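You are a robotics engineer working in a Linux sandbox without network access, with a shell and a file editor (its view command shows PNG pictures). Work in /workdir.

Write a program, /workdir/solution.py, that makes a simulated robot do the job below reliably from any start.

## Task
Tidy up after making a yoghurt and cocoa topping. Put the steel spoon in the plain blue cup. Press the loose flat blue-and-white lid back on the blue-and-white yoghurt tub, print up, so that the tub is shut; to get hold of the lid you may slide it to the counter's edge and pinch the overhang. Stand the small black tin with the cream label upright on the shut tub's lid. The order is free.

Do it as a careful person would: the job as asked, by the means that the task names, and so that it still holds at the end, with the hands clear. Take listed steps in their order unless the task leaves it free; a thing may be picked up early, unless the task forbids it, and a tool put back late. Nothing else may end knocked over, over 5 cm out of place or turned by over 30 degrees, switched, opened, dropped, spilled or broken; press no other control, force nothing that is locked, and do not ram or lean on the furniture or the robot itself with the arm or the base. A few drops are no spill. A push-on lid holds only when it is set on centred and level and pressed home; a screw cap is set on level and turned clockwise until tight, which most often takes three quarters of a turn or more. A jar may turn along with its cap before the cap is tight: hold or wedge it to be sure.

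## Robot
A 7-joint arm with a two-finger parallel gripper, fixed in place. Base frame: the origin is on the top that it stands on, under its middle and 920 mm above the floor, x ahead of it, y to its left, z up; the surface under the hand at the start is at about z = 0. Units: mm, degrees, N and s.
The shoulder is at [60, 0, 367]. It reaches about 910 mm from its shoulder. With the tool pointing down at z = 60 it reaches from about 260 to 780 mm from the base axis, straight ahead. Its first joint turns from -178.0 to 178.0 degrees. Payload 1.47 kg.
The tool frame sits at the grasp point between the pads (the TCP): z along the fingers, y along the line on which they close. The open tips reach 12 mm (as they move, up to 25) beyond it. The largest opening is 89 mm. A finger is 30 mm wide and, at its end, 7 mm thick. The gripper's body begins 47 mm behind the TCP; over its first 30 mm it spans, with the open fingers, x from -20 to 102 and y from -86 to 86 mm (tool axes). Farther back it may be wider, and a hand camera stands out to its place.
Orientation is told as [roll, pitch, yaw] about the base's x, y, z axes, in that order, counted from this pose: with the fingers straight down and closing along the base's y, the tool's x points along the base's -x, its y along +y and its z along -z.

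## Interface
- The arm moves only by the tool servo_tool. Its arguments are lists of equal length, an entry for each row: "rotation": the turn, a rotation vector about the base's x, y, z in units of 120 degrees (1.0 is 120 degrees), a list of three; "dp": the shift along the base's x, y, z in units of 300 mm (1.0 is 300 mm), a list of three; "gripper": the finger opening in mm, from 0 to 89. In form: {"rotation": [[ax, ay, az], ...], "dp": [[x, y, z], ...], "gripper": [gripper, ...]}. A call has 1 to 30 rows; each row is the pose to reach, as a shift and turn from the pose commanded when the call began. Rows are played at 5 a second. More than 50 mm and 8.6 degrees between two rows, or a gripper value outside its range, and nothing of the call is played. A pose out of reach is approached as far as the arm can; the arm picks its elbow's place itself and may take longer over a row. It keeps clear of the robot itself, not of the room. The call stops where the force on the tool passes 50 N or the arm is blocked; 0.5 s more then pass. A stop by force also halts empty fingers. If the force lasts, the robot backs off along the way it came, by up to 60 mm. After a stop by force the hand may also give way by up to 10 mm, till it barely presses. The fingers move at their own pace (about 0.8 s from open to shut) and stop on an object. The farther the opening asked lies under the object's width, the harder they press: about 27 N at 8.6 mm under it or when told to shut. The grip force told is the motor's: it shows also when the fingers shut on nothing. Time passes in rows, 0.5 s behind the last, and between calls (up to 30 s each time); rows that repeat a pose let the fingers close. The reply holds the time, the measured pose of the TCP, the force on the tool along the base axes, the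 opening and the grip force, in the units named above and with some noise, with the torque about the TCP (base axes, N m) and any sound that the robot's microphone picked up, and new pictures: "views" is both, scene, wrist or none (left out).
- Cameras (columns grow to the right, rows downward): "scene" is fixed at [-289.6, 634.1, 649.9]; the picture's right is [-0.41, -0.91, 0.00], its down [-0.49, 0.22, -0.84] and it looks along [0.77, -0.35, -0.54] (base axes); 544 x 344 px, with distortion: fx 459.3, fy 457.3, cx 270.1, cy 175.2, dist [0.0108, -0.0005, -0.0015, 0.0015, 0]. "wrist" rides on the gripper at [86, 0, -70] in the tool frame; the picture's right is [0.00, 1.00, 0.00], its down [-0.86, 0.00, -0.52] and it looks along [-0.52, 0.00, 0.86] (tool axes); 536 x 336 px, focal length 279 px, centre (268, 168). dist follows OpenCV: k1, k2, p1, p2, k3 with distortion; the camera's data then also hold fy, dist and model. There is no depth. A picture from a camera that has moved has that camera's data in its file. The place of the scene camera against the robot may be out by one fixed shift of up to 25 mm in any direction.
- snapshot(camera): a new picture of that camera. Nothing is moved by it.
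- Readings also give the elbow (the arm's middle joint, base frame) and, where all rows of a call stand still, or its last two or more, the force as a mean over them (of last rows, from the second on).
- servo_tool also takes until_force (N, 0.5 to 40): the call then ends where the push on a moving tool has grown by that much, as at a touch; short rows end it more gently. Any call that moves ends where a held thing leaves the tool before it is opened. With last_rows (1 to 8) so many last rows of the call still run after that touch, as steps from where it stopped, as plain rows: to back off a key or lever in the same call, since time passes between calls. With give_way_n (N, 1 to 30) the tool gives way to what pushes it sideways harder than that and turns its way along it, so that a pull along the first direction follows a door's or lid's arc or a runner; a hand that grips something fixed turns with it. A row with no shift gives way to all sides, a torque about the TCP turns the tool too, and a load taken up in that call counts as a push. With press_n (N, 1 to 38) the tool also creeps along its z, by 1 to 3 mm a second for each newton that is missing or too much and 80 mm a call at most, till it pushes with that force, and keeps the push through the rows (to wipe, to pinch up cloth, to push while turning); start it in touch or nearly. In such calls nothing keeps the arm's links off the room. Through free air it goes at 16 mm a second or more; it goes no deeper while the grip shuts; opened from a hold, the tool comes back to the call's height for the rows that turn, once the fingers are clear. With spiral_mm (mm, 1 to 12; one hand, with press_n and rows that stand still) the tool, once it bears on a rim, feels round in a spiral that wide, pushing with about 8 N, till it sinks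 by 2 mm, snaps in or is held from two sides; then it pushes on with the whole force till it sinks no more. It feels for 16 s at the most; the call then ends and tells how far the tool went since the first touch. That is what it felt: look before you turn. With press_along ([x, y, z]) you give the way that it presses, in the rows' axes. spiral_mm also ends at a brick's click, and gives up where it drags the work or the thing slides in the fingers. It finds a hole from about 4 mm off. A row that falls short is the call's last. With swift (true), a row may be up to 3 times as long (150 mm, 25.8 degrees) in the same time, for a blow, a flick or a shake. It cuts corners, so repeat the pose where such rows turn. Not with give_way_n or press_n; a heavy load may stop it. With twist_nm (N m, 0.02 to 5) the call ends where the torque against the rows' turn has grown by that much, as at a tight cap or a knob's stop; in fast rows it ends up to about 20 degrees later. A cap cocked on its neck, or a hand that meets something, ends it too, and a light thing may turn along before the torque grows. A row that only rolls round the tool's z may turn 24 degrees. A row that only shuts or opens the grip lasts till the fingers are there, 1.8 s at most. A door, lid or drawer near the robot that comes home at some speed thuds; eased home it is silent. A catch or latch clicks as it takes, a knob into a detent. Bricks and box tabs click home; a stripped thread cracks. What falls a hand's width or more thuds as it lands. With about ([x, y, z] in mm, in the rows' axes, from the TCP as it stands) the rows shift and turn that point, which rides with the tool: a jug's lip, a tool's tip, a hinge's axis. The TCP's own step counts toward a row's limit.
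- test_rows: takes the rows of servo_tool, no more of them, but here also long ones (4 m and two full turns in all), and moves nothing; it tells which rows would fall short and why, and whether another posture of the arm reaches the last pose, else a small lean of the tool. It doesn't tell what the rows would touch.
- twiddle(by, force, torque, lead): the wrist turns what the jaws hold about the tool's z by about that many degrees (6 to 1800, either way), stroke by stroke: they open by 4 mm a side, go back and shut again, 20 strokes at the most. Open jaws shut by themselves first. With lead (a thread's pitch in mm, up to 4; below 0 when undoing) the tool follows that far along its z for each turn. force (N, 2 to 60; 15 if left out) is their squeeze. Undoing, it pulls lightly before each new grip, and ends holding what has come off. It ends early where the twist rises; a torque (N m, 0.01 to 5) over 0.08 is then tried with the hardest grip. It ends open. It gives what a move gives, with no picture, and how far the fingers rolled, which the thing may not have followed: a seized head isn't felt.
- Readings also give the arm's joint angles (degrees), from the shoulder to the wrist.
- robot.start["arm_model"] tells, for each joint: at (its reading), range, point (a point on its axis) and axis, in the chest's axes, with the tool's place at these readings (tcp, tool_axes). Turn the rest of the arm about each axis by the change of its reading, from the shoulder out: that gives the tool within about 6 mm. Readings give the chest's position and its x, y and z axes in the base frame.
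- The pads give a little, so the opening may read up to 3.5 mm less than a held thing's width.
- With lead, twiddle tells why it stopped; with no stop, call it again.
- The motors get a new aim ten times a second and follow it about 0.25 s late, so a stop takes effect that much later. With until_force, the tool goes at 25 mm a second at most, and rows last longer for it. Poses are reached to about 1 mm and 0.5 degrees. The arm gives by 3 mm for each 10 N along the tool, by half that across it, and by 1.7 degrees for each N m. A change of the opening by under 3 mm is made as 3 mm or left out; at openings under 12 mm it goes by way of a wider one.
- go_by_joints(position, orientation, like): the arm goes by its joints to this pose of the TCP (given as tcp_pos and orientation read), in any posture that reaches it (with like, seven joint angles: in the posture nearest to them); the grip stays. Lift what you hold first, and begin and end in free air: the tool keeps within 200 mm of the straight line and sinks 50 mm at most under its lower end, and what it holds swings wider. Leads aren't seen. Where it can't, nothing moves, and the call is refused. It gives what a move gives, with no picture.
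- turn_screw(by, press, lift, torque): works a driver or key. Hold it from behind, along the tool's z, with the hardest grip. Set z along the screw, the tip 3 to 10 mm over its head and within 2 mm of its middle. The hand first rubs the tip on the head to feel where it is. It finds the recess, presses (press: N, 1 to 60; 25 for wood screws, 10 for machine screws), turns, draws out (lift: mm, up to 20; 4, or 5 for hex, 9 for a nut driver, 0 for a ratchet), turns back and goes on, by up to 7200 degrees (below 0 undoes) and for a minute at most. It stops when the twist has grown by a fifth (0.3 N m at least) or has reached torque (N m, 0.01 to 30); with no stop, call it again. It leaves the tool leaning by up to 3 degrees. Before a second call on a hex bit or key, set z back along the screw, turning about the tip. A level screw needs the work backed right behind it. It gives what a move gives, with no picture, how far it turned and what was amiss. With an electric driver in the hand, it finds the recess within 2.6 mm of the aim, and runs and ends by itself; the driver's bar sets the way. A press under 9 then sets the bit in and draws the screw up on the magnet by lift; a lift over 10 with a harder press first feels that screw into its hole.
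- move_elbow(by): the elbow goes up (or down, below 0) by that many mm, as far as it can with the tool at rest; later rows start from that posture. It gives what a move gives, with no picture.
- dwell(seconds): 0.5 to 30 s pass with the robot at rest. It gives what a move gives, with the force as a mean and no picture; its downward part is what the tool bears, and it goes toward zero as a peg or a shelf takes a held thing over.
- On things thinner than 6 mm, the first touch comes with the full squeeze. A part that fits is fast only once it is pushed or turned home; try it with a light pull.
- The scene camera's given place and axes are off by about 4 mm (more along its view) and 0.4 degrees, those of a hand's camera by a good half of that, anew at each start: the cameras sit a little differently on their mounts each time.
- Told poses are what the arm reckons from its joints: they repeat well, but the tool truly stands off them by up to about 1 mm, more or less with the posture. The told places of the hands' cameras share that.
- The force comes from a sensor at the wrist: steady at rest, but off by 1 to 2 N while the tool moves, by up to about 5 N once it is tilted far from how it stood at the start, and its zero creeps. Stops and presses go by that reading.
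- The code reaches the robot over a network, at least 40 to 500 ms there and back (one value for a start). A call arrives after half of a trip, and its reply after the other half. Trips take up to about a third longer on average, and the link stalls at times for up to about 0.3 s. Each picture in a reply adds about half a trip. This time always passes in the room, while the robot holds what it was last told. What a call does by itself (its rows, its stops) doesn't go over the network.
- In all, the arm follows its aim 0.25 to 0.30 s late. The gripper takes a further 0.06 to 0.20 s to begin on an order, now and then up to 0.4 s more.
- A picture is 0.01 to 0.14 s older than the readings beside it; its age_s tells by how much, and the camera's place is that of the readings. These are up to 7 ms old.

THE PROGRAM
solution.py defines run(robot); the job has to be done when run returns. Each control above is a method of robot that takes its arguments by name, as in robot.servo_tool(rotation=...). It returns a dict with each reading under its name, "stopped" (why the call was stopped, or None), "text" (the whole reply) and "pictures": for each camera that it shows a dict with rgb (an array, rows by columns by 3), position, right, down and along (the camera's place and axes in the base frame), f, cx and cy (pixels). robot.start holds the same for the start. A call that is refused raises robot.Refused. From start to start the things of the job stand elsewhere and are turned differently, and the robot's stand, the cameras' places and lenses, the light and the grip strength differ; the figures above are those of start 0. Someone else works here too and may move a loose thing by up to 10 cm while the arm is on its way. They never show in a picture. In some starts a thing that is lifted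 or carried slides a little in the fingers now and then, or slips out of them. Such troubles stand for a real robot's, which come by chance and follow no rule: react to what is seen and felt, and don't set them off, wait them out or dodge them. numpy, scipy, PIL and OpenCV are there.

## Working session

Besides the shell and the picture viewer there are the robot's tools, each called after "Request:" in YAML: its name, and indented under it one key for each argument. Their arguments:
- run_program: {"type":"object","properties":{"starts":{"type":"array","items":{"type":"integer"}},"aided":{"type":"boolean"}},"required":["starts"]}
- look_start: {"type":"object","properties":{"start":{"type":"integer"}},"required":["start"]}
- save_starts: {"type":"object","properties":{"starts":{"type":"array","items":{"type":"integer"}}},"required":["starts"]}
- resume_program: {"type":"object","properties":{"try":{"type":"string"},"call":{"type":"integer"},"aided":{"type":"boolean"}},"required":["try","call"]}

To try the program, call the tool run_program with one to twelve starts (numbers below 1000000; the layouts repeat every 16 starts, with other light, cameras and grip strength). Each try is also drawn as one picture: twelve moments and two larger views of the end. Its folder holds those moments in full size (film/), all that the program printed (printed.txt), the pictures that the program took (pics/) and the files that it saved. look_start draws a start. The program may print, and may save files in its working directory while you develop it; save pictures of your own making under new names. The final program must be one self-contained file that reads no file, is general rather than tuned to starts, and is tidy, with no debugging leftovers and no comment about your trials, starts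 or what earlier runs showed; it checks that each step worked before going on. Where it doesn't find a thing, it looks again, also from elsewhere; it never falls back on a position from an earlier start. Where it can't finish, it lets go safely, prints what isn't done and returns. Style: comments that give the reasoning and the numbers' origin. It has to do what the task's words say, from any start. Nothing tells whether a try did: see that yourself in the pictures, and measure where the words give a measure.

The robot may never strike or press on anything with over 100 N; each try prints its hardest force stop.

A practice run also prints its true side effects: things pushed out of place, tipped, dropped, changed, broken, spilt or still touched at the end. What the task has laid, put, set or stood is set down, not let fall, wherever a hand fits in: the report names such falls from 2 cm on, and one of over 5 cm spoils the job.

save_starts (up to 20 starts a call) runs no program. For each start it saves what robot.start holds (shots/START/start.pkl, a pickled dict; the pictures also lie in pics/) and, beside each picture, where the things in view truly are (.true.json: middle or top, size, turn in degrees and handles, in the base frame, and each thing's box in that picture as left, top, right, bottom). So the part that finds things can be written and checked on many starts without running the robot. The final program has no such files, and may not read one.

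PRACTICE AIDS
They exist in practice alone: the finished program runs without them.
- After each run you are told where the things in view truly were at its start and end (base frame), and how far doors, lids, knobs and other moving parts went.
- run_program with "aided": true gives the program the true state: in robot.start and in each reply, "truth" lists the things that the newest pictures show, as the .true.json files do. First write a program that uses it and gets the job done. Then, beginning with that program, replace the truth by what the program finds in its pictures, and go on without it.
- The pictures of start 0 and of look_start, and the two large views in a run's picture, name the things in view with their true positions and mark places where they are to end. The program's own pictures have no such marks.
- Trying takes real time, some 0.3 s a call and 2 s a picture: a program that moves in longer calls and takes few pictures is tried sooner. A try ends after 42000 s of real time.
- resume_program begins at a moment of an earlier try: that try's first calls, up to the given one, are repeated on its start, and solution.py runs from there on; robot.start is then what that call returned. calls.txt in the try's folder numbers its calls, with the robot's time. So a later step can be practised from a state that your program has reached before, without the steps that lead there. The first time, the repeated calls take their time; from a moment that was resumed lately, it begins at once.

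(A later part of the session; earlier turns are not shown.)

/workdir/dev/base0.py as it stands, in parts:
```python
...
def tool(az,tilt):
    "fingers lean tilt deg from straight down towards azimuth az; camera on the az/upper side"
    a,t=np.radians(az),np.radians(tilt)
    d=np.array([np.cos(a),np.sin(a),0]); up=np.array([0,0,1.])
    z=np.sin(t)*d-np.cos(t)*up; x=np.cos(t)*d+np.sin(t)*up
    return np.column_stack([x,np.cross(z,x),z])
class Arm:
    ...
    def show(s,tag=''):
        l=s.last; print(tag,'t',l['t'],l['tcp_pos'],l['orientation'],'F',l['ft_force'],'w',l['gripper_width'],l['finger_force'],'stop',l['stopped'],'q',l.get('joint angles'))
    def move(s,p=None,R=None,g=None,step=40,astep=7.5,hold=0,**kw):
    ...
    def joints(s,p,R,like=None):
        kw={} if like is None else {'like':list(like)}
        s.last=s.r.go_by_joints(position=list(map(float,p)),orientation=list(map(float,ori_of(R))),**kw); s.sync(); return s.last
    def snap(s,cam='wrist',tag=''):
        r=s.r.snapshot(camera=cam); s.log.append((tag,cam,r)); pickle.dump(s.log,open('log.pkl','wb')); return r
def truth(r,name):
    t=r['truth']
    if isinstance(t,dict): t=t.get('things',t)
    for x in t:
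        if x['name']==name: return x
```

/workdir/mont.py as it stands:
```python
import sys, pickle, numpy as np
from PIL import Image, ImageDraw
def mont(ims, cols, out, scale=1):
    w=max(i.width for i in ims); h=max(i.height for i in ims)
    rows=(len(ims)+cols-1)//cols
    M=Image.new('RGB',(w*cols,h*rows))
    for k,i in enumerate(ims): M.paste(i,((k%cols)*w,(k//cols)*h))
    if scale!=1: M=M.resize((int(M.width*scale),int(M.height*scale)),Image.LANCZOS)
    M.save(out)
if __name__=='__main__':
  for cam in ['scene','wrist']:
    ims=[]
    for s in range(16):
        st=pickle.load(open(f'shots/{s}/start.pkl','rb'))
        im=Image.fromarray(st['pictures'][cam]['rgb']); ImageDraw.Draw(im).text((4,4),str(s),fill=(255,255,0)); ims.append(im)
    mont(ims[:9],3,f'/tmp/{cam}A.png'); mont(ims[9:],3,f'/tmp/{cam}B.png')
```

Request:
run_program:
  starts: [0]
  aided: true

```text
start 0: the program ran to its end; ended at 52 s after 33 calls; force stops 0; side effects: none; picture: runs/002_start0/film.png
truly, at the start (base frame, mm): cupping spoon middle [341.0, 403.0, 7.0], turned 175.0 degrees; bean cup middle [405.0, 171.0, 43.0], turned 25.0 degrees; dairy tub middle [487.0, 679.0, 55.0], turned -76.0 degrees; cocoa tin middle [606.0, 583.0, 43.0], turned 169.0 degrees; lid middle [330.0, 532.0, 5.0], turned -90.0 degrees; kettle lid middle [616.0, 96.0, 215.0], turned to -0.0 degrees (shut 0.0, open 82.0); kettle middle [625.0, 69.0, 114.0], turned -70.0 degrees; cocoa tin lid middle [606.0, 583.0, 100.0], turned 169.0 degrees; coffee box middle [750.0, 302.0, 85.0], turned -98.0 degrees; kettle base middle [614.0, 99.0, 12.0], turned -70.0 degrees
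truly, at the end (base frame, mm): cupping spoon middle [341.0, 403.0, 7.0], turned 175.0 degrees; bean cup middle [405.0, 171.0, 43.0], turned 25.0 degrees; dairy tub middle [487.0, 679.0, 55.0], turned -76.0 degrees; cocoa tin middle [606.0, 583.0, 43.0], turned 169.0 degrees; lid middle [330.0, 532.0, 5.0], turned -90.0 degrees; cocoa tin lid middle [606.0, 583.0, 100.0], turned 169.0 degrees; recipe block middle [750.0, 730.0, 95.0], turned -90.0 degrees; coffee box middle [750.0, 302.0, 85.0], turned -98.0 degrees
truly, parts that move: kettle lid turns from 0 (shut) to 82 (open) degrees: -0 at the start, -0 to -0 on the way, -0 at the end; bottle fridge door turns from 0 (shut) to 100 (open) degrees: 0 at the start, 0 to 0 on the way, 0 at the end
, -121.5] F [0.0, 0.1, 0.0] w 88.8 0.0 stop None q [44.6, 50.9, 21.4, 94.0, -26.3, 40.1, 20.7]
touch 89 t 13.7 [450.6, 499.7, 13.2] [0.0, 0.1, -121.4] F [-0.4, -0.2, 1.0] w 88.8 0.0 stop stopped in row 8: the force on the tool changed by as much as was asked; the commanded pose now lies on the row's line, as far along as the tool got q [37.3, 61.4, 19.3, 80.0, -25.3, 42.7, 7.4]
t: 13.7
tcp_pos: [450.6, 499.7, 13.2]
orientation: [0.0, 0.1, -121.4]
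ft_force: [-0.4, -0.2, 1.0]
wrist_torque: [0.0, 0.05, 0.03]
gripper_width: 88.8
finger_force: 0.0
joint angles: [37.3, 61.4, 19.3, 80.0, -25.3, 42.7, 7.4]
elbow: [273.0, 183.9, 463.9]
joints allow a turn about the tool's z of: [200.0, -200.0]
chest position: [0.0, 0.1, 367.1]
chest axes: [[1.0, 0.0, 0.0], [0.0, 1.0, 0.0], [0.0, 0.0, 1.0]]
stopped in row 8: the force on the tool changed by as much as was asked; the commanded pose now lies on the row's line, as far along as the tool got
touch 70 t 20.4 [449.6, 499.9, 19.6] [0.1, 0.1, -121.9] F [-0.1, -0.2, 1.2] w 70.0 0.3 stop stopped in row 6: the force on the tool changed by as much as was asked; the commanded pose now lies on the row's line, as far along as the tool got q [37.4, 60.5, 19.2, 80.6, -24.9, 43.0, 7.8]

touch 45 t 25.4 [450.2, 500.6, 24.4] [0.1, 0.1, -122.0] F [-0.1, 0.2, 1.0] w 44.8 0.3 stop stopped in row 5: the force on the tool changed by as much as was asked; the commanded pose now lies on the row's line, as far along as the tool got q [37.5, 59.9, 19.2, 80.7, -24.6, 43.4, 7.7]

touch 20 t 30.3 [449.5, 499.2, 26.4] [-0.3, -0.4, -121.4] F [-0.1, 0.6, 0.5] w 20.0 0.0 stop stopped in row 5: the force on the tool changed by as much as was asked; the commanded pose now lies on the row's line, as far along as the tool got q [37.2, 59.8, 19.5, 80.5, -24.1, 44.3, 6.7]

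touch 0 t 35.1 [450.3, 500.4, 25.1] [0.2, 0.1, -122.0] F [0.1, 0.1, 0.5] w 0.0 22.4 stop stopped in row 5: the force on the tool changed by as much as was asked; the commanded pose now lies on the row's line, as far along as the tool got q [37.6, 59.7, 18.9, 80.8, -24.3, 43.4, 7.6]

 t 43.6 [225.8, 532.3, 29.6] [-158.7, 89.8, 21.3] F [-0.5, 0.6, 1.1] w 88.8 0.0 stop None q [110.4, 78.8, -15.1, 79.1, -68.4, 83.8, 154.1]
 t 46.1 [225.3, 531.4, -27.5] [-178.8, 70.0, 1.3] F [-0.4, 1.5, 1.7] w 88.8 0.1 stop None q [99.5, 118.7, 2.6, 26.2, -96.8, 112.8, 142.7]
 t 51.5 [520.6, 559.7, 79.7] [-0.5, 70.2, -165.4] F [-0.6, 0.4, 1.2] w 88.8 0.0 stop None q [56.6, 60.9, 4.7, 85.4, -120.9, 51.7, 147.2]
```

```bash
cd /workdir; ls runs/002_start0 runs/002_start0/pics; head -c 2500 runs/002_start0/printed.txt; cat > dev/showlog.py <<'E'
import sys,pickle
sys.path.insert(0,'/workdir')
from mont import mont
from PIL import Image, ImageDraw
log=pickle.load(open(sys.argv[1]+'/log.pkl','rb'))
sel=[int(x) for x in sys.argv[2].split(',')] if len(sys.argv)>2 and sys.argv[2]!='all' else range(len(log))
ims=[]
for i in sel:
    tag,cam,r=log[i][:3]
    im=Image.fromarray(r['pictures'][cam]['rgb']); ImageDraw.Draw(im).text((4,4),f'{i} {tag}',fill=(255,255,0)); ims.append(im)
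mont(ims,int(sys.argv[3]) if len(sys.argv)>3 else 3,'/tmp/a.png',float(sys.argv[4]) if len(sys.argv)>4 else 1)
E
python3 dev/showlog.py runs/002_start0
```

```text
runs/002_start0:
calls.txt
film
film.png
log.pkl
pics
printed.txt
solution.py

runs/002_start0/pics:
000_scene.json
000_scene.png
000_wrist.json
000_wrist.png
002_wrist.json
002_wrist.png
005_wrist.json
005_wrist.png
007_wrist.json
007_wrist.png
028_wrist.json
028_wrist.png
033_wrist.json
033_wrist.png
034_scene.json
034_scene.png
036_wrist.json
036_wrist.png
040_wrist.json
040_wrist.png
041_scene.json
041_scene.png
<class 'list'> [{'name': 'cupping spoon', 'centre': [341.0, 403.0, 7.0], 'size': [172.0, 36.0, 15.0], 'yaw': 175.0, 'tilt': 0, 'foot_top_z': [-1.0, 15.0]}, {'name': 'bean cup', 'centre': [405.0, 171.0, 43.0], 'size': [92.0, 88.0, 85.0], 'yaw': 25.0, 'tilt': 0, 'foot_top_z': [0.0, 85.0]}, {'name': 'dairy tub', 'cen
a t 3.8 [399.6, 400.1, 300.3] [-0.2, 29.9, -135.3] F [-0.2, 0.1, 0.4] w 88.8 0.1 stop None q [36.5, -2.9, 13.2, 137.4, -6.2, 15.7, 10.7]
t: 3.8
tcp_pos: [399.6, 400.1, 300.3]
orientation: [-0.2, 29.9, -135.3]
ft_force: [-0.2, 0.1, 0.4]
wrist_torque: [-0.05, 0.01, -0.01]
gripper_width: 88.8
finger_force: 0.1
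joint angles: [36.5, -2.9, 13.2, 137.4, -6.2, 15.7, 10.7]
elbow: [81.8, 30.9, 662.0]
chest position: [0.0, 0.1, 367.1]
chest axes: [[1.0, 0.0, 0.0], [0.0, 1.0, 0.0], [0.0, 0.0, 1.0]]
dict_keys(['stopped', 'text', 'taken', 'truth', 'pictures']) taken
 t 6.4 [330.8, 532.2, 119.5] [0.1, 30.1, -121.5] F [-0.2, 0.1, 0.8] w 88.8 0.1 stop None q [65.6, 34.2, -8.8, 120.4, -43.6, -6.2, 45.8]
 t 8.5 [330.2, 532.0, 49.8] [0.1, 0.0, -121.5] F [0.0, 0.1, 0.0] w 88.8 0.0 stop None q [44.6, 50.9, 21.4, 94.0, -26.3, 40.1, 20.7]
touch 89 t 13.7 [450.6, 499.7, 13.2] [0.0, 0.1, -121.4] F [-0.4, -0.2, 1.0] w 88.8 0.0 stop stopped in row 8: the force on the tool changed by as much as was asked; the commanded pose now lies on the row's line, as far along as the tool got q [37.3, 61.4, 19.3, 80.0, -25.3, 42.7, 7.4]
t: 13.7
tcp_pos: [450.6, 499.7, 13.2]
orientation: [0.0, 0.1, -121.4]
ft_force: [-0.4, -0.2, 1.0]
wrist_torque: [0.0, 0.05, 0.03]
gripper_width: 88.8
finger_force: 0.0
joint angles: [37.3, 61.4, 19.3, 80.0, -25.3, 42.7, 7.4]
elbow: [273.0, 183.9, 463.9]
joints allow a turn about the tool's z of: [200.0, -200.0]
chest position: [0.0, 0.1, 367.1]
chest axes: [[1.0, 0.0, 0.0], [0.0, 1.0, 0.0], [0.0, 0.0, 1.0]]
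stopped in row 8: the force on the tool changed by as much as was asked; the commanded pose now lies on the row's line, as far along as the tool got
touch 70 t 20.4 [449.6, 499.9, 19.6] [0.1, 0.1, -121.9] F [-0.1, -0.2, 1.2] w 70.0 0.3 stop stopped in row 6: the force on the tool changed by as much as was asked; the commanded pose now lies on the row's line, as far along as the tool got q [37.4, 60.5, 19.2, 80.6, -24.9, 43.0, 7.8]

touch 45 t 25.4 [450.2, 500.6, 24.4] [0.1, 0.1, -122.0] F [-0.1, 0.2, 1.0] w 44.8 0.3 stop stopped in row 5: the force on the tool changed by as much as was asked; the commanded pose now lies on the row's line, as far along 
```

View /tmp/a.png

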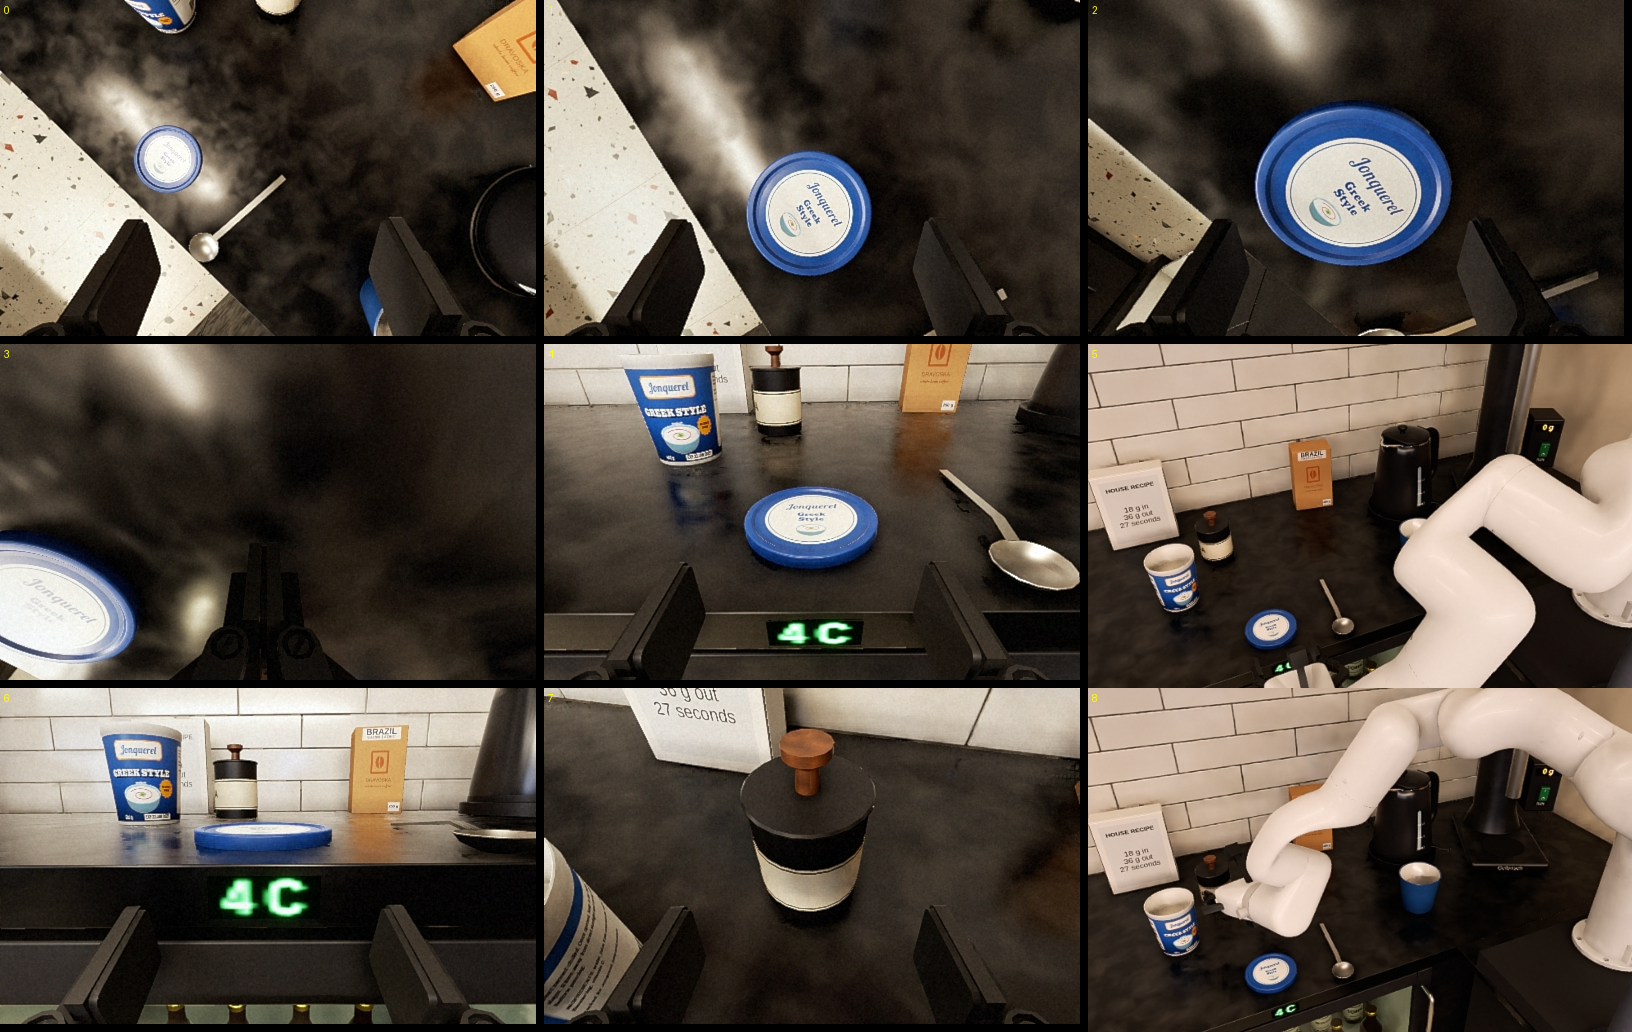

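```bash
cd /workdir; cat dev/base0.py > solution.py; cat >> solution.py <<'E'
def run(robot):
    a=Arm(robot)
    L=np.array(truth(robot.start,'lid')['centre'])
    az=0; d=np.array([1,0,0.])
    a.joints([400,400,300],tool(45,30))
    for tilt in (0,30):
        R=tool(az,tilt); 
        # lowest corner of the tip
        t=np.radians(tilt)
        zt=13.2*np.cos(t)+15*np.sin(t)+3
        P=np.array([L[0],L[1],zt])-d*55
        a.move(P+[0,0,60],R,g=89)
        a.move(P,step=15); a.snap()
        a.move(P+d*25,step=3); a.show('pushed'); r=a.snap(); print(truth(r,'lid'))
        a.move(g=78,hold=5); a.show('closed'); r=a.snap(); print(truth(r,'lid'))
        a.move(a.p+[0,0,20],step=5,hold=3); a.show('lift'); r=a.snap(); print(truth(r,'lid'))
        a.move(a.p-[0,0,20],step=5); a.move(g=89,hold=4); a.move(a.p-d*20); a.move(a.p+[0,0,60]); r=a.snap(); L=np.array(truth(r,'lid')['centre'])
E
```

```text
(no output)
```

Request:
run_program:
  starts: [0]
  aided: true

```text
start 0: the program ran to its end; ended at 42 s after 29 calls; force stops 0; side effects: none; picture: runs/003_start0/film.png
truly, at the start (base frame, mm): cupping spoon middle [341.0, 403.0, 7.0], turned 175.0 degrees; bean cup middle [405.0, 171.0, 43.0], turned 25.0 degrees; dairy tub middle [487.0, 679.0, 55.0], turned -76.0 degrees; cocoa tin middle [606.0, 583.0, 43.0], turned 169.0 degrees; lid middle [330.0, 532.0, 5.0], turned -90.0 degrees; kettle lid middle [616.0, 96.0, 215.0], turned to -0.0 degrees (shut 0.0, open 82.0); kettle middle [625.0, 69.0, 114.0], turned -70.0 degrees; cocoa tin lid middle [606.0, 583.0, 100.0], turned 169.0 degrees; coffee box middle [750.0, 302.0, 85.0], turned -98.0 degrees; kettle base middle [614.0, 99.0, 12.0], turned -70.0 degrees
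truly, at the end (base frame, mm): cupping spoon middle [341.0, 403.0, 7.0], turned 175.0 degrees; bean cup middle [405.0, 171.0, 43.0], turned 25.0 degrees; dairy tub middle [487.0, 679.0, 55.0], turned -76.0 degrees; cocoa tin middle [606.0, 583.0, 43.0], turned 169.0 degrees; lid middle [351.0, 532.0, 5.0], turned -91.0 degrees; cocoa tin lid middle [606.0, 583.0, 100.0], turned 169.0 degrees
truly, parts that move: kettle lid turns from 0 (shut) to 82 (open) degrees: -0 at the start, -0 to -0 on the way, -0 at the end; bottle fridge door turns from 0 (shut) to 100 (open) degrees: 0 at the start, 0 to 0 on the way, 0 at the end
pushed t 10.9 [300.3, 531.7, 15.8] [0.2, 0.1, -179.7] F [-0.2, 0.0, 0.0] w 88.8 0.1 stop None q [54.9, 51.7, 11.8, 96.6, -17.2, 33.6, 76.4]
{'name': 'lid', 'centre': [336.0, 531.0, 5.0], 'size': [98.0, 98.0, 10.0], 'yaw': -91.0, 'tilt': 0, 'foot_top_z': [0.0, 10.0]}
closed t 13.6 [300.4, 532.3, 16.8] [-0.1, 0.1, -179.7] F [-0.1, 1.5, 2.6] w 78.4 1.6 stop None q [54.7, 51.6, 11.9, 96.8, -17.1, 33.3, 76.3]
{'name': 'lid', 'centre': [344.0, 532.0, 5.0], 'size': [98.0, 98.0, 10.0], 'yaw': -91.0, 'tilt': 0, 'foot_top_z': [0.0, 10.0]}
lift t 16.4 [300.3, 532.2, 35.8] [0.2, 0.1, -179.7] F [0.1, 0.0, -0.1] w 78.0 0.0 stop None q [54.5, 49.1, 12.3, 97.6, -16.6, 35.2, 76.1]
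{'name': 'lid', 'centre': [345.0, 531.0, 5.0], 'size': [98.0, 98.0, 10.0], 'yaw': -91.0, 'tilt': 0, 'foot_top_z': [0.0, 10.0]}
pushed t 29.5 [315.4, 530.4, 21.1] [0.3, 30.2, -179.7] F [-0.4, -0.1, 0.3] w 88.8 0.0 stop None q [82.3, 51.0, -13.6, 101.8, -44.8, 26.8, 114.4]
{'name': 'lid', 'centre': [345.0, 531.0, 5.0], 'size': [98.0, 98.0, 10.0], 'yaw': -91.0, 'tilt': 0, 'foot_top_z': [0.0, 10.0]}
closed t 32.5 [314.9, 530.8, 23.4] [0.2, 30.3, -179.7] F [0.0, -0.3, 0.6] w 80.8 0.0 stop stopped in row 4: the held thing left the tool; the commanded pose is now the measured one q [82.4, 50.6, -13.7, 102.1, -45.0, 26.6, 114.5]
{'name': 'lid', 'centre': [349.0, 532.0, 5.0], 'size': [98.0, 98.0, 10.0], 'yaw': -91.0, 'tilt': 0, 'foot_top_z': [0.0, 10.0]}
lift t 35.1 [314.9, 532.3, 43.8] [0.1, 30.3, -179.7] F [-0.2, -0.1, 0.6] w 78.0 0.2 stop None q [82.2, 47.7, -13.2, 103.2, -44.3, 28.2, 112.9]
{'name': 'lid', 'centre': [351.0, 532.0, 5.0], 'size': [98.0, 98.0, 10.0], 'yaw': -91.0, 'tilt': 0, 'foot_top_z': [0.0, 10.0]}
```

```bash
cd /workdir; cat > dev/layouts.py <<'E'
import json,pickle,numpy as np,cv2
def load(s):
    st=pickle.load(open(f'/workdir/shots/{s}/start.pkl','rb')); T={}
    for c in ['scene','wrist']:
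        for t in json.load(open(f'/workdir/shots/{s}/pics/000_{c}.true.json'))['things']: T[t['name']]=t
    return st,T
def frame(s):
    st,T=load(s)
    a=np.radians(T['lid']['yaw']+90); Rm=np.array([[np.cos(a),np.sin(a)],[-np.sin(a),np.cos(a)]])
    if 'coffee box' in T: b=np.array(T['coffee box']['centre'][:2])
    else:
        P=st['pictures']['scene']; h=cv2.cvtColor(P['rgb'],cv2.COLOR_RGB2HSV)
        m=((h[...,0]>7)&(h[...,0]<22)&(h[...,1]>140)&(h[...,2]>100)).astype(np.uint8)
        n,l,stt,c=cv2.connectedComponentsWithStats(m); k=1+np.argmax(stt[1:,4]); u,v=c[k]
        d=P['along']+P['right']*(u-P['cx'])/P['f']+P['down']*(v-P['cy'])/P['f']
        b=(P['position']+d*(95-P['position'][2])/d[2])[:2]
    off=np.array([330,0])-[(Rm@T['lid']['centre'][:2])[0],0]; off[1]=302-(Rm@b)[1]
    return T,Rm,off,b
if __name__=='__main__':
    im=np.full((4*400,4*420,3),255,np.uint8)
    for s in range(16):
        T,Rm,off,b=frame(s); f=lambda p:Rm@np.array(p[:2])+off
        print(s,'base',f([0,0]).round(),'boxx',f(b)[0].round(),*[f"{n.split()[-1]} {f(T[n]['centre']).round()}" for n in['lid','dairy tub','cocoa tin','bean cup','cupping spoon']], T['cupping spoon']['yaw']-T['lid']['yaw']-90)
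        o=np.array([(s%4)*420,(s//4)*400]); k=0.3
        px=lambda p:tuple(int(x) for x in o+np.array([(950-p[1])*k,(950-p[0])*k]))
        cv2.line(im,px([260,950]),px([260,150]),(0,0,0)); 
        for n,r,c in[('lid',49,(255,0,0)),('dairy tub',45,(255,150,0)),('cocoa tin',37,(0,0,0)),('bean cup',45,(0,150,0))]: cv2.circle(im,px(f(T[n]['centre'])),int(r*k),c,2)
        y=np.radians(T['cupping spoon']['yaw']); c=np.array(T['cupping spoon']['centre'][:2]); d=np.array([np.cos(y),np.sin(y)])
        cv2.line(im,px(f(c-86*d)),px(f(c+86*d)),(120,120,120),2); cv2.circle(im,px(f(c+68*d)),5,(120,120,120),-1)
        cv2.circle(im,px(f([0,0])),8,(0,0,255),1); cv2.circle(im,px(f([60,0])),19,(0,0,255),2)
        cv2.circle(im,px([614,99]),27,(90,90,90),-1); cv2.rectangle(im,px([719,252]),px([781,352]),(0,140,255),-1); cv2.rectangle(im,px([725,660]),px([775,800]),(200,200,200),-1)
        cv2.putText(im,str(s),tuple(o+[5,20]),0,0.7,(0,0,0),2); cv2.rectangle(im,tuple(o),tuple(o+[420,400]),(0,0,0))
    cv2.imwrite('/tmp/a.png',cv2.resize(im,None,fx=.8,fy=.8,interpolation=cv2.INTER_AREA))
E
python3 dev/layouts.py
```

```text
0 base [0. 0.] boxx 750.0 lid [330. 532.] tub [487. 679.] tin [606. 583.] cup [405. 171.] spoon [341. 403.] 175.0
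1 base [ 0. -1.] boxx 750.0 lid [330. 532.] tub [470. 504.] tin [750. 418.] cup [612. 501.] spoon [422. 370.] 27.0
2 base [  0. -84.] boxx 744.0 lid [330. 553.] tub [475. 647.] tin [615. 533.] cup [614. 384.] spoon [320. 362.] -309.0
3 base [ -0. -16.] boxx 750.0 lid [330. 543.] tub [426. 717.] tin [726. 517.] cup [465. 360.] spoon [322. 384.] -72.0
4 base [  0. -14.] boxx 764.0 lid [330. 524.] tub [479. 622.] tin [518. 454.] cup [596. 328.] spoon [329. 358.] -141.0
5 base [  0. -28.] boxx 748.0 lid [330. 513.] tub [438. 670.] tin [722. 422.] cup [403. 315.] spoon [548. 440.] 175.0
6 base [ 0. -2.] boxx 765.0 lid [330. 531.] tub [430. 739.] tin [580. 422.] cup [455. 464.] spoon [318. 354.] 86.0
7 base [ 0. 68.] boxx 740.0 lid [330. 539.] tub [421. 724.] tin [786. 487.] cup [538. 471.] spoon [370. 399.] -90.0
8 base [   0. -117.] boxx 747.0 lid [330. 515.] tub [358. 674.] tin [658. 525.] cup [475. 411.] spoon [302. 313.] 137.0
9 base [ -0. -36.] boxx 745.0 lid [330. 532.] tub [329. 678.] tin [705. 518.] cup [621. 319.] spoon [363. 326.] 48.0
10 base [-42. -61.] boxx 773.0 lid [330. 538.] tub [459. 605.] tin [624. 550.] cup [497. 404.] spoon [340. 350.] 124.0
11 base [400. 967.] boxx 753.0 lid [330. 540.] tub [474. 612.] tin [617. 507.] cup [436. 153.] spoon [370. 400.] -90.0
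12 base [400. 935.] boxx 750.0 lid [330. 533.] tub [396. 663.] tin [738. 594.] cup [575. 404.] spoon [346. 384.] 45.0
13 base [ 0. 65.] boxx 747.0 lid [330. 534.] tub [448. 722.] tin [747. 496.] cup [547. 424.] spoon [370. 394.] -90.0
14 base [  -0. -112.] boxx 740.0 lid [330. 542.] tub [406. 665.] tin [630. 287.] cup [516. 469.] spoon [408. 344.] 100.0
15 base [ 29. -64.] boxx 773.0 lid [330. 536.] tub [462. 478.] tin [763. 427.] cup [595. 329.] spoon [385. 338.] 185.0
```

View /tmp/a.png

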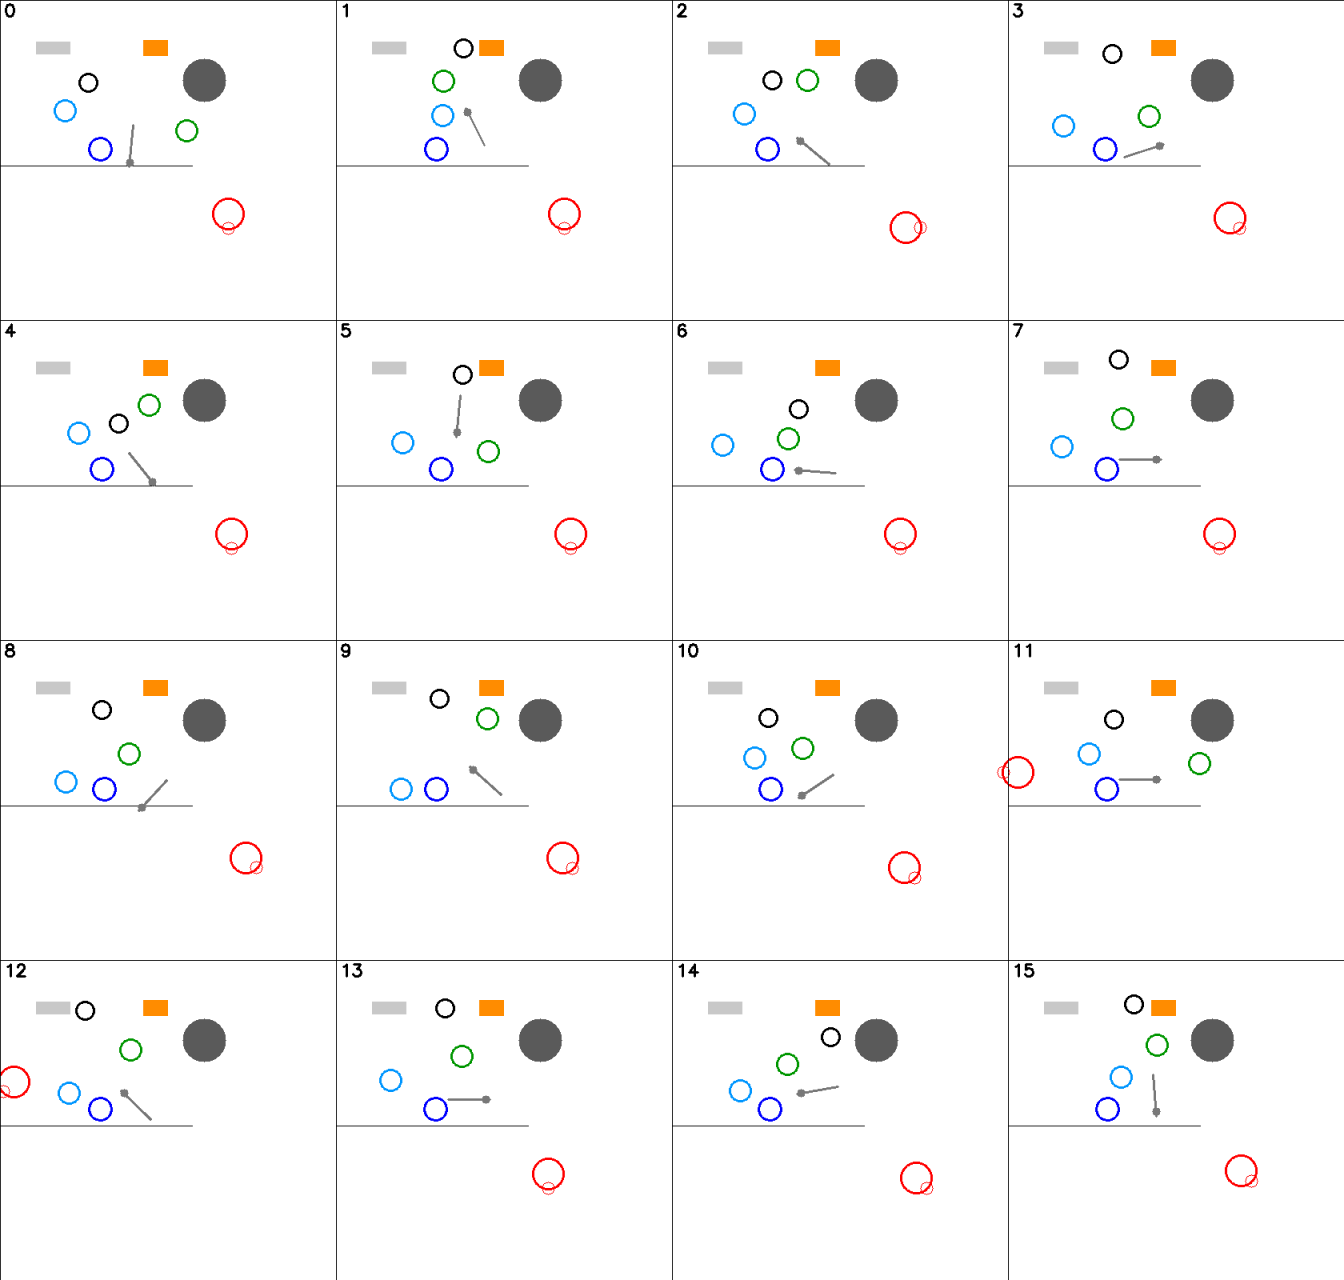

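```bash
cd /workdir; cat > dev/cam.py <<'E'
import numpy as np, cv2, pickle
def ray(P,u,v): 
    d=P['along']+P['right']*(u-P['cx'])/P['f']+P['down']*(v-P['cy'])/P['f']; return d
def onz(P,u,v,z):
    d=ray(P,u,v); return P['position']+d*(z-P['position'][2])/d[2]
def proj(P,X):
    Y=np.asarray(X,float)-P['position']; z=Y@P['along']
    return np.stack([P['cx']+P['f']*(Y@P['right'])/z,P['cy']+P['f']*(Y@P['down'])/z],-1)
def ortho(P,x0,x1,y0,y1,z,k):
    xs=np.arange(x1,x0,-1/k); ys=np.arange(y1,y0,-1/k)
    X=np.stack(np.broadcast_arrays(xs[:,None],ys[None,:],z),-1); uv=proj(P,X).astype(np.float32)
    return cv2.remap(P['rgb'],uv[...,0],uv[...,1],cv2.INTER_CUBIC)
def side(P,c,half,z0,z1,k):
    d=np.array(c[:2])-P['position'][:2]; d/=np.linalg.norm(d); n=np.array([d[1],-d[0]])
    s=np.arange(-half,half,1/k); zs=np.arange(z1,z0,-1/k)
    X=np.stack(np.broadcast_arrays(c[0]+n[0]*s[None,:],c[1]+n[1]*s[None,:],zs[:,None]),-1); uv=proj(P,X).astype(np.float32)
    return cv2.remap(P['rgb'],uv[...,0],uv[...,1],cv2.INTER_CUBIC)
E
cat > /tmp/t.py <<'E'
import sys; sys.path[:0]=['/workdir/dev','/workdir']
from cam import *
from PIL import Image
from mont import mont
log=pickle.load(open('/workdir/runs/002_start0/log.pkl','rb'))
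P=[l[2]['pictures'][l[1]] for l in log]
print(P[1]['position'],onz(P[1],150,228,0),onz(P[1],20,30,0)); print(P[0]['position'],onz(P[0],100,168,0))
print(P[6]['position'],onz(P[6],268,177,0), P[4]['position'],onz(P[4],268,268,0))
def grid(im,k,st=10):
    im=im.copy(); im=(255*(im/255.)**0.6).astype(np.uint8)
    for i in range(0,im.shape[0],int(st*k)): im[i,::4]=(0,255,0)
    for i in range(0,im.shape[1],int(st*k)): im[::4,i]=(0,255,0)
    return Image.fromarray(im)
mont([grid(ortho(P[2],270,390,472,592,10,4),4),grid(side(P[6],[487,679],60,0,120,4),4),grid(side(P[7],[606,583],60,0,120,4),4),grid(side(P[6],[606,583],60,0,120,4),4),grid(ortho(P[0],240,440,340,460,8,2.4),2.4),grid(side(P[6],[330,532],60,-40,80,4),4)],3,'/tmp/a.png')
E
python3 /tmp/t.py
```

```text
[351.3 564.6 222.8] [244.11101913 569.37413823   0.        ] [240.1509072  755.99976607   0.        ]
[428.4 427.5 403.4] [250.02976329 593.75542674   0.        ]
[130.7 531.   28.1] [251.60883578 531.42500672   0.        ] [155.6 532.  114.9] [249.863923   532.23387954   0.        ]
```

View /tmp/a.png

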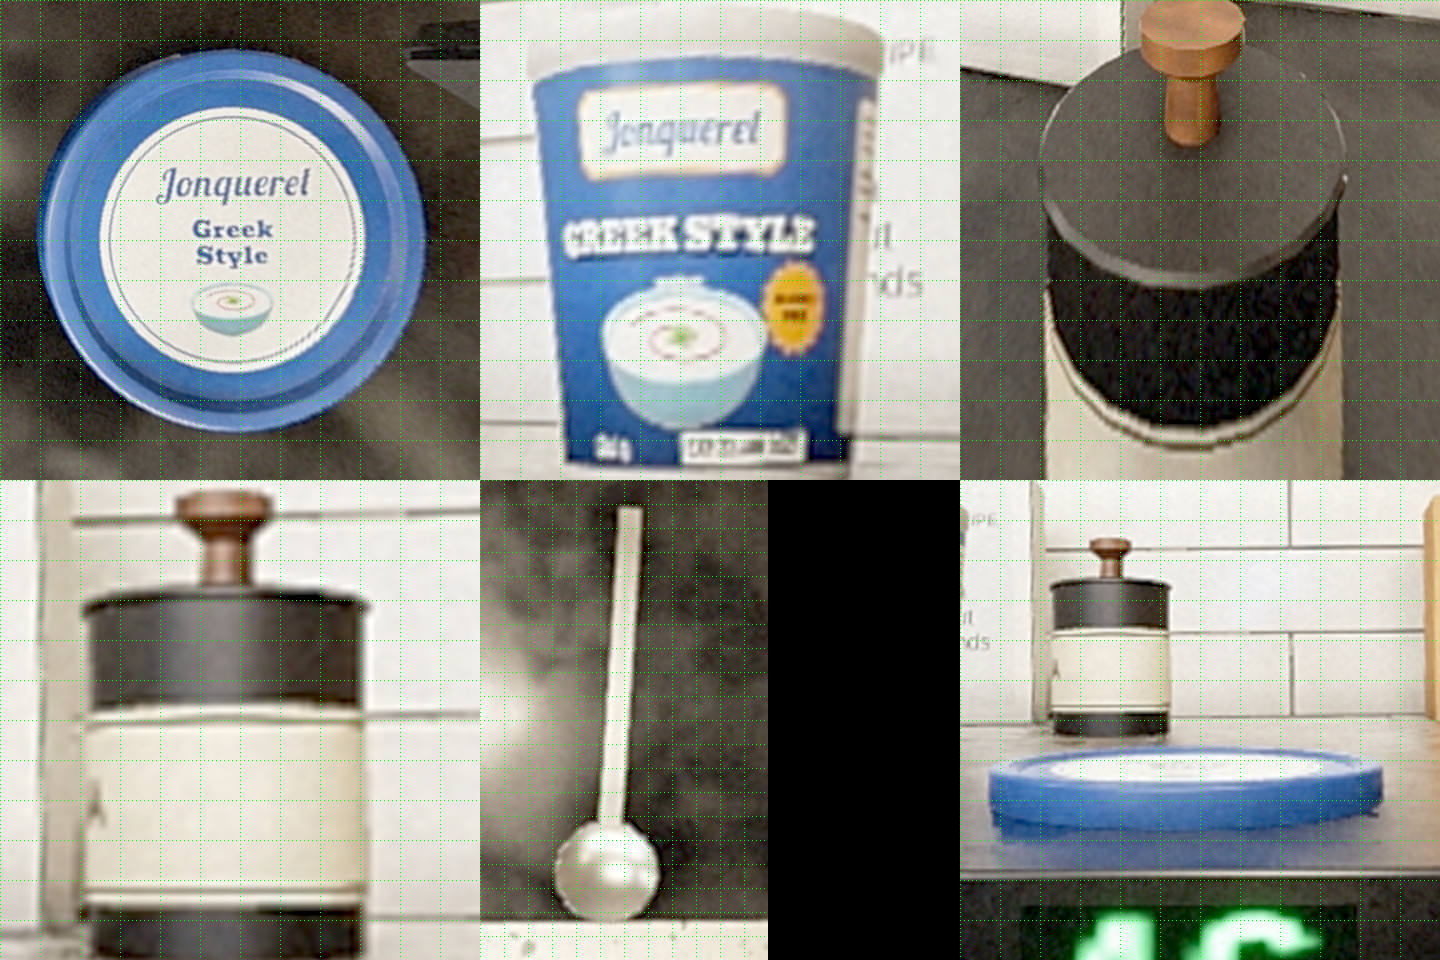

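```bash
cd /workdir; cat >> dev/base0.py <<'E'
def flat(az,side):
    "fingers level, pointing to azimuth az, closing vertically; camera to the left (side=1) or right"
    a=np.radians(az); z=np.array([np.cos(a),np.sin(a),0]); x=side*np.array([-np.sin(a),np.cos(a),0])
    return np.column_stack([x,np.cross(z,x),z])
def pt(a,*names,cam='scene'):
    r=a.snap(cam)
    for n in names:
        t=truth(r,n); print('   ',n,t and (t['centre'],'tilt',t['tilt'],t['foot_top_z'],t['yaw']))
    t=truth(r,names[0]); return t and np.array(t['centre'])
E
cat dev/base0.py > solution.py; cat >> solution.py <<'E'
def run(robot):
    a=Arm(robot)
    L=np.array(truth(robot.start,'lid')['centre'])
    a.joints([400,400,300],tool(45,30))
    R=tool(58,0)
    a.move([L[0],L[1],60],R,g=20)
    a.move([L[0],L[1],20],step=5,until_force=3); a.show('touch')
    a.move(a.p-[0,0,1]); a.show()
    a.move(a.p+[-58,0,0],step=8); a.show('dragged'); L=pt(a,'lid',cam='wrist')
    a.move(a.p+[0,0,120]); L=pt(a,'lid',cam='wrist')
    R=flat(10,-1); d=R[:,2]
    a.move([150,500,150],tool(10,60),g=40)
    a.move([150,500,120],R); a.show()
    G=np.array([L[0],L[1],5])-d*(49-16+25.5)
    a.move(G-d*40); a.show(); a.snap()
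    a.move(G,step=10); a.show(); a.snap()
    a.move(g=0,hold=5); a.show('pinched'); pt(a,'lid',cam='wrist')
    a.move(a.p+[0,0,150],step=20); a.show('lift'); pt(a,'lid',cam='wrist'); a.snap('scene')
    R=flat(30,-1); d=R[:,2]; T=np.array([487,679,0])
    G=T+[0,0,140]-d*(49-16+25.5)
    a.move(G,R,step=25); a.show('over'); pt(a,'lid',cam='wrist'); a.snap('scene')
E
```

```text
(no output)
```

Request:
run_program:
  starts: [0]
  aided: true

```text
start 0: the program ran to its end; ended at 34 s after 22 calls; force stops 0; side effects: none; picture: runs/004_start0/film.png
truly, at the start (base frame, mm): cupping spoon middle [341.0, 403.0, 7.0], turned 175.0 degrees; bean cup middle [405.0, 171.0, 43.0], turned 25.0 degrees; dairy tub middle [487.0, 679.0, 55.0], turned -76.0 degrees; cocoa tin middle [606.0, 583.0, 43.0], turned 169.0 degrees; lid middle [330.0, 532.0, 5.0], turned -90.0 degrees; kettle lid middle [616.0, 96.0, 215.0], turned to -0.0 degrees (shut 0.0, open 82.0); kettle middle [625.0, 69.0, 114.0], turned -70.0 degrees; cocoa tin lid middle [606.0, 583.0, 100.0], turned 169.0 degrees; coffee box middle [750.0, 302.0, 85.0], turned -98.0 degrees; kettle base middle [614.0, 99.0, 12.0], turned -70.0 degrees
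truly, at the end (base frame, mm): cupping spoon middle [341.0, 403.0, 7.0], turned 175.0 degrees; bean cup middle [405.0, 171.0, 43.0], turned 25.0 degrees; dairy tub middle [487.0, 679.0, 55.0], turned -76.0 degrees; cocoa tin middle [606.0, 583.0, 43.0], turned 169.0 degrees; lid middle [304.0, 530.0, 5.0], turned -90.0 degrees; cocoa tin lid middle [606.0, 583.0, 100.0], turned 169.0 degrees; recipe block middle [750.0, 730.0, 95.0], turned -90.0 degrees
truly, parts that move: kettle lid turns from 0 (shut) to 82 (open) degrees: -0 at the start, -0 to -0 on the way, -0 at the end
touch t 8.4 [330.0, 532.2, 35.4] [0.0, 0.2, -121.7] F [-0.1, 0.0, 0.6] w 19.6 0.1 stop stopped in row 7: the force on the tool changed by as much as was asked; the commanded pose now lies on the row's line, as far along as the tool got q [50.4, 51.2, 14.4, 94.1, -18.8, 36.9, 16.4]
 t 9.4 [330.1, 532.3, 35.3] [0.0, 0.2, -121.7] F [-0.2, -0.4, 2.1] w 19.6 0.2 stop None q [50.4, 51.2, 14.4, 94.1, -18.8, 36.9, 16.5]
dragged t 11.8 [271.9, 532.1, 35.4] [0.0, 0.2, -121.6] F [0.4, -0.7, 3.8] w 19.6 0.0 stop None q [54.8, 47.7, 14.3, 101.0, -19.5, 33.4, 22.5]
    lid ([304.0, 530.0, 5.0], 'tilt', 0, [0.0, 10.0], -90.0)
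    lid ([304.0, 530.0, 5.0], 'tilt', 0, [0.0, 10.0], -90.0)
 t 20.9 [150.4, 500.3, 132.5] [-77.9, 30.0, 111.8] F [-0.4, 0.4, 1.1] w 39.6 0.1 stop None q [38.2, 105.5, 72.5, 122.7, -175.1, 145.0, 175.5]
 t 21.9 [155.5, 502.8, 124.0] [-77.6, 30.5, 112.1] F [-0.5, 0.3, 1.4] w 39.6 0.0 stop None q [37.7, 105.6, 71.8, 121.9, -175.0, 143.6, 175.7]
 t 23.9 [194.3, 509.2, 124.0] [-77.6, 30.5, 112.1] F [-0.7, 0.2, 1.3] w 39.6 0.1 stop None q [32.4, 103.0, 70.5, 122.6, -174.4, 138.6, 175.6]
pinched t 26.7 [194.6, 509.2, 124.0] [-77.6, 30.5, 112.1] F [-0.6, 0.5, 1.4] w 0.0 22.0 stop None q [32.3, 103.0, 70.5, 122.6, -174.4, 138.5, 175.6]
    lid ([304.0, 530.0, 5.0], 'tilt', 0, [0.0, 10.0], -90.0)
lift t 29.4 [195.0, 509.3, 274.6] [-77.5, 30.5, 112.1] F [-0.5, 0.5, 1.1] w 0.0 21.9 stop None q [30.5, 91.1, 86.7, 131.0, -162.1, 143.9, 167.1]
    lid ([304.0, 530.0, 5.0], 'tilt', 0, [0.0, 10.0], -90.0)
over t 33.0 [384.6, 638.8, 259.3] [-77.5, 30.7, 131.8] F [-0.9, 0.6, 1.0] w 0.0 21.9 stop None q [11.5, 86.4, 80.6, 109.4, -169.9, 83.5, 157.8]
    lid ([304.0, 530.0, 5.0], 'tilt', 0, [0.0, 10.0], -90.0)
```

```bash
cd /workdir; cat > dev/kin0.py <<'E'
class Kin:
    def __init__(s,start):
        m=start['arm_model']; C=np.array(start['chest axes'],float).T; o=np.array(start['chest position'],float)
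        s.q0=np.radians(m['at']); s.lim=np.radians(m['range'])
        s.pt=np.array(m['point'])@C.T+o; s.ax=np.array(m['axis'])@C.T; s.ax/=np.linalg.norm(s.ax,axis=1)[:,None]
        s.tcp=C@m['tcp']+o; s.R=Rot.from_matrix(C@np.array(m['tool_axes']).T).as_matrix()
        s.K=np.array([np.cross(np.eye(3),a) for a in s.ax]); s.K2=s.K@s.K
    def fk(s,q):
        N=len(q); R=np.tile(np.eye(3),(N,1,1)); t=np.zeros((N,3)); P=np.empty((N,7,3)); A=np.empty((N,7,3))
        for i in range(7):
            P[:,i]=R@s.pt[i]+t; A[:,i]=R@s.ax[i]
            d=(q[:,i]-s.q0[i])[:,None,None]
            R=R@(np.eye(3)+np.sin(d)*s.K[i]+(1-np.cos(d))*s.K2[i]); t=P[:,i]-R@s.pt[i]
        return R@s.tcp+t,R@s.R,P,A
    def ik(s,q,p,R,n=60):
        q=q.copy(); L=200.
        for _ in range(n):
            t,Rc,P,A=s.fk(q)
            e=np.hstack([(p-t)/L,Rot.from_matrix(R@Rc.transpose(0,2,1)).as_rotvec()])
            J=np.concatenate([np.cross(A,t[:,None]-P)/L,A],2)
            dq=(J@np.linalg.solve(J.transpose(0,2,1)@J+0.003*np.eye(6),e[...,None]))[...,0]
            dq*=np.minimum(1,0.4/np.maximum(np.abs(dq).max(1,keepdims=True),1e-9))
            q=np.clip(q+dq,s.lim[:,0],s.lim[:,1])
        return q,np.linalg.norm(e,axis=1)*L
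    def sols(s,p,R):
        az=np.arctan2(p[1],p[0]-60)
        Q=np.array([[az-j3*.6,.7,j3,1.6,j5,j6,j7] for j3 in(-.6,0,.6) for j5 in(-2.4,-1.2,0,1.2,2.4) for j6 in(-.8,1.) for j7 in(-2,0,2)])
        q,e=s.ik(Q,p,R); q=q[e<.5]
        return q
E
cat > /tmp/t.py <<'E'
exec(open('/workdir/dev/base0.py').read()); exec(open('/workdir/dev/kin0.py').read())
st=pickle.load(open('/workdir/shots/0/start.pkl','rb')); k=Kin(st)
np.set_printoptions(suppress=True,precision=1,linewidth=150)
print(k.fk(np.radians([[110.4, 78.8, -15.1, 79.1, -68.4, 83.8, 154.1]]))[0])
t,R,P,A=k.fk(np.zeros((1,7))); print(t,R,P,A.round(2))
t=time.time()
for side in(1,-1):
    q=k.sols(np.array([180,520,100]),flat(10,side)); print(side,len(q)); print(np.degrees(q[np.argsort(np.abs(q[:,2]))][:8]))
print(time.time()-t)
E
python3 /tmp/t.py
```

```text
[[225.7 532.6  29.8]]
[[ -41.1    0.1 1249.4]] [[[-1. -0.  0.]
  [ 0. -1. -0.]
  [ 0. -0.  1.]]] [[[  60.     0.1  367.1]
  [  60.     0.1  367.1]
  [  60.     0.1  660.1]
  [ 112.4    0.1  660.1]
  [  34.9    0.1 1002.6]
  [  34.9    0.1 1002.6]
  [ -41.1    0.1 1099.6]]] [[[ 0.  0.  1.]
  [ 0.  1.  0.]
  [-0. -0.  1.]
  [ 0.  1.  0.]
  [-0. -0.  1.]
  [ 0.  1.  0.]
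  [ 0. -0.  1.]]]
1 71
[[ 104.3   95.7   -0.4   52.6   93.9  -92.  -121.7]
 [ 104.    59.9    0.8  100.6  -86.1   92.1   70.6]
 [ 103.9   59.9    1.   100.6  -86.2   92.2   70.6]
 [ 104.9   95.7   -1.5   52.6   95.1  -91.4 -121.7]
 [ 103.2   95.7    1.8   52.6   91.6  -93.1 -121.6]
 [ 102.8   95.7    2.5   52.6   90.9  -93.5 -121.6]
 [ 105.5   95.7   -2.5   52.5   96.2  -90.9 -121.8]
 [ 107.3   60.    -3.   100.6  -83.7   89.5   70.4]]
-1 68
[[ 104.5   59.9    0.3  100.5  -85.8   91.8 -109.4]
 [ 104.    95.7    0.3   52.5   93.2  -92.3   58.3]
 [ 104.3   59.9    0.4  100.5  -85.8   91.9 -109.4]
 [ 106.7   60.    -2.3  100.6  -84.1   90.  -109.6]
 [ 105.6   95.8   -2.8   52.5   96.5  -90.7   58.1]
 [ 101.6   60.     3.6  100.5  -87.9   94.1 -109.3]
 [ 102.    95.8    4.    52.6   89.3  -94.3   58.4]
 [ 101.7   95.8    4.6   52.6   88.7  -94.6   58.4]]
0.05873465538024902
```

```bash
cd /workdir; cat dev/base0.py dev/kin0.py > solution.py; cat >> solution.py <<'E'
def run(robot):
    a=Arm(robot)
    L=np.array(truth(robot.start,'lid')['centre'])
    a.joints([400,400,300],tool(45,30))
    R=tool(180,0) if 0 else tool(0,0)
    a.move([L[0]+60,L[1],60],R,g=70)
    a.move([L[0]+60,L[1],19.6+3],step=10); a.snap()
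    a.move([268+15+34.3,L[1],19.6+3],step=8); a.show('pushed'); L=pt(a,'lid',cam='wrist')
    a.move(a.p+[8,0,0]); a.move(a.p+[0,0,120],g=40); L=pt(a,'lid',cam='wrist')
    R=flat(10,-1); d=R[:,2]
    a.joints([170,510,150],R,like=[104,50,0,100,-85,92,-109]); a.show()
    G=np.array([L[0],L[1],5])-d*(49-16+25.5)
    a.move(G-d*40); a.show(); a.snap()
    a.move(G,step=10); a.show(); a.snap()
    a.move(g=0,hold=5); a.show('pinched'); pt(a,'lid',cam='wrist')
    a.move(a.p+[0,0,150],step=20); a.show('lift'); pt(a,'lid',cam='wrist'); a.snap('scene')
    R=flat(30,-1); d=R[:,2]; T=np.array([487,679,0])
    G=T+[0,0,140]-d*(49-16+25.5)
    a.move(G,R,step=25); a.show('over'); pt(a,'lid',cam='wrist'); a.snap('scene')
E
```

```text
(no output)
```

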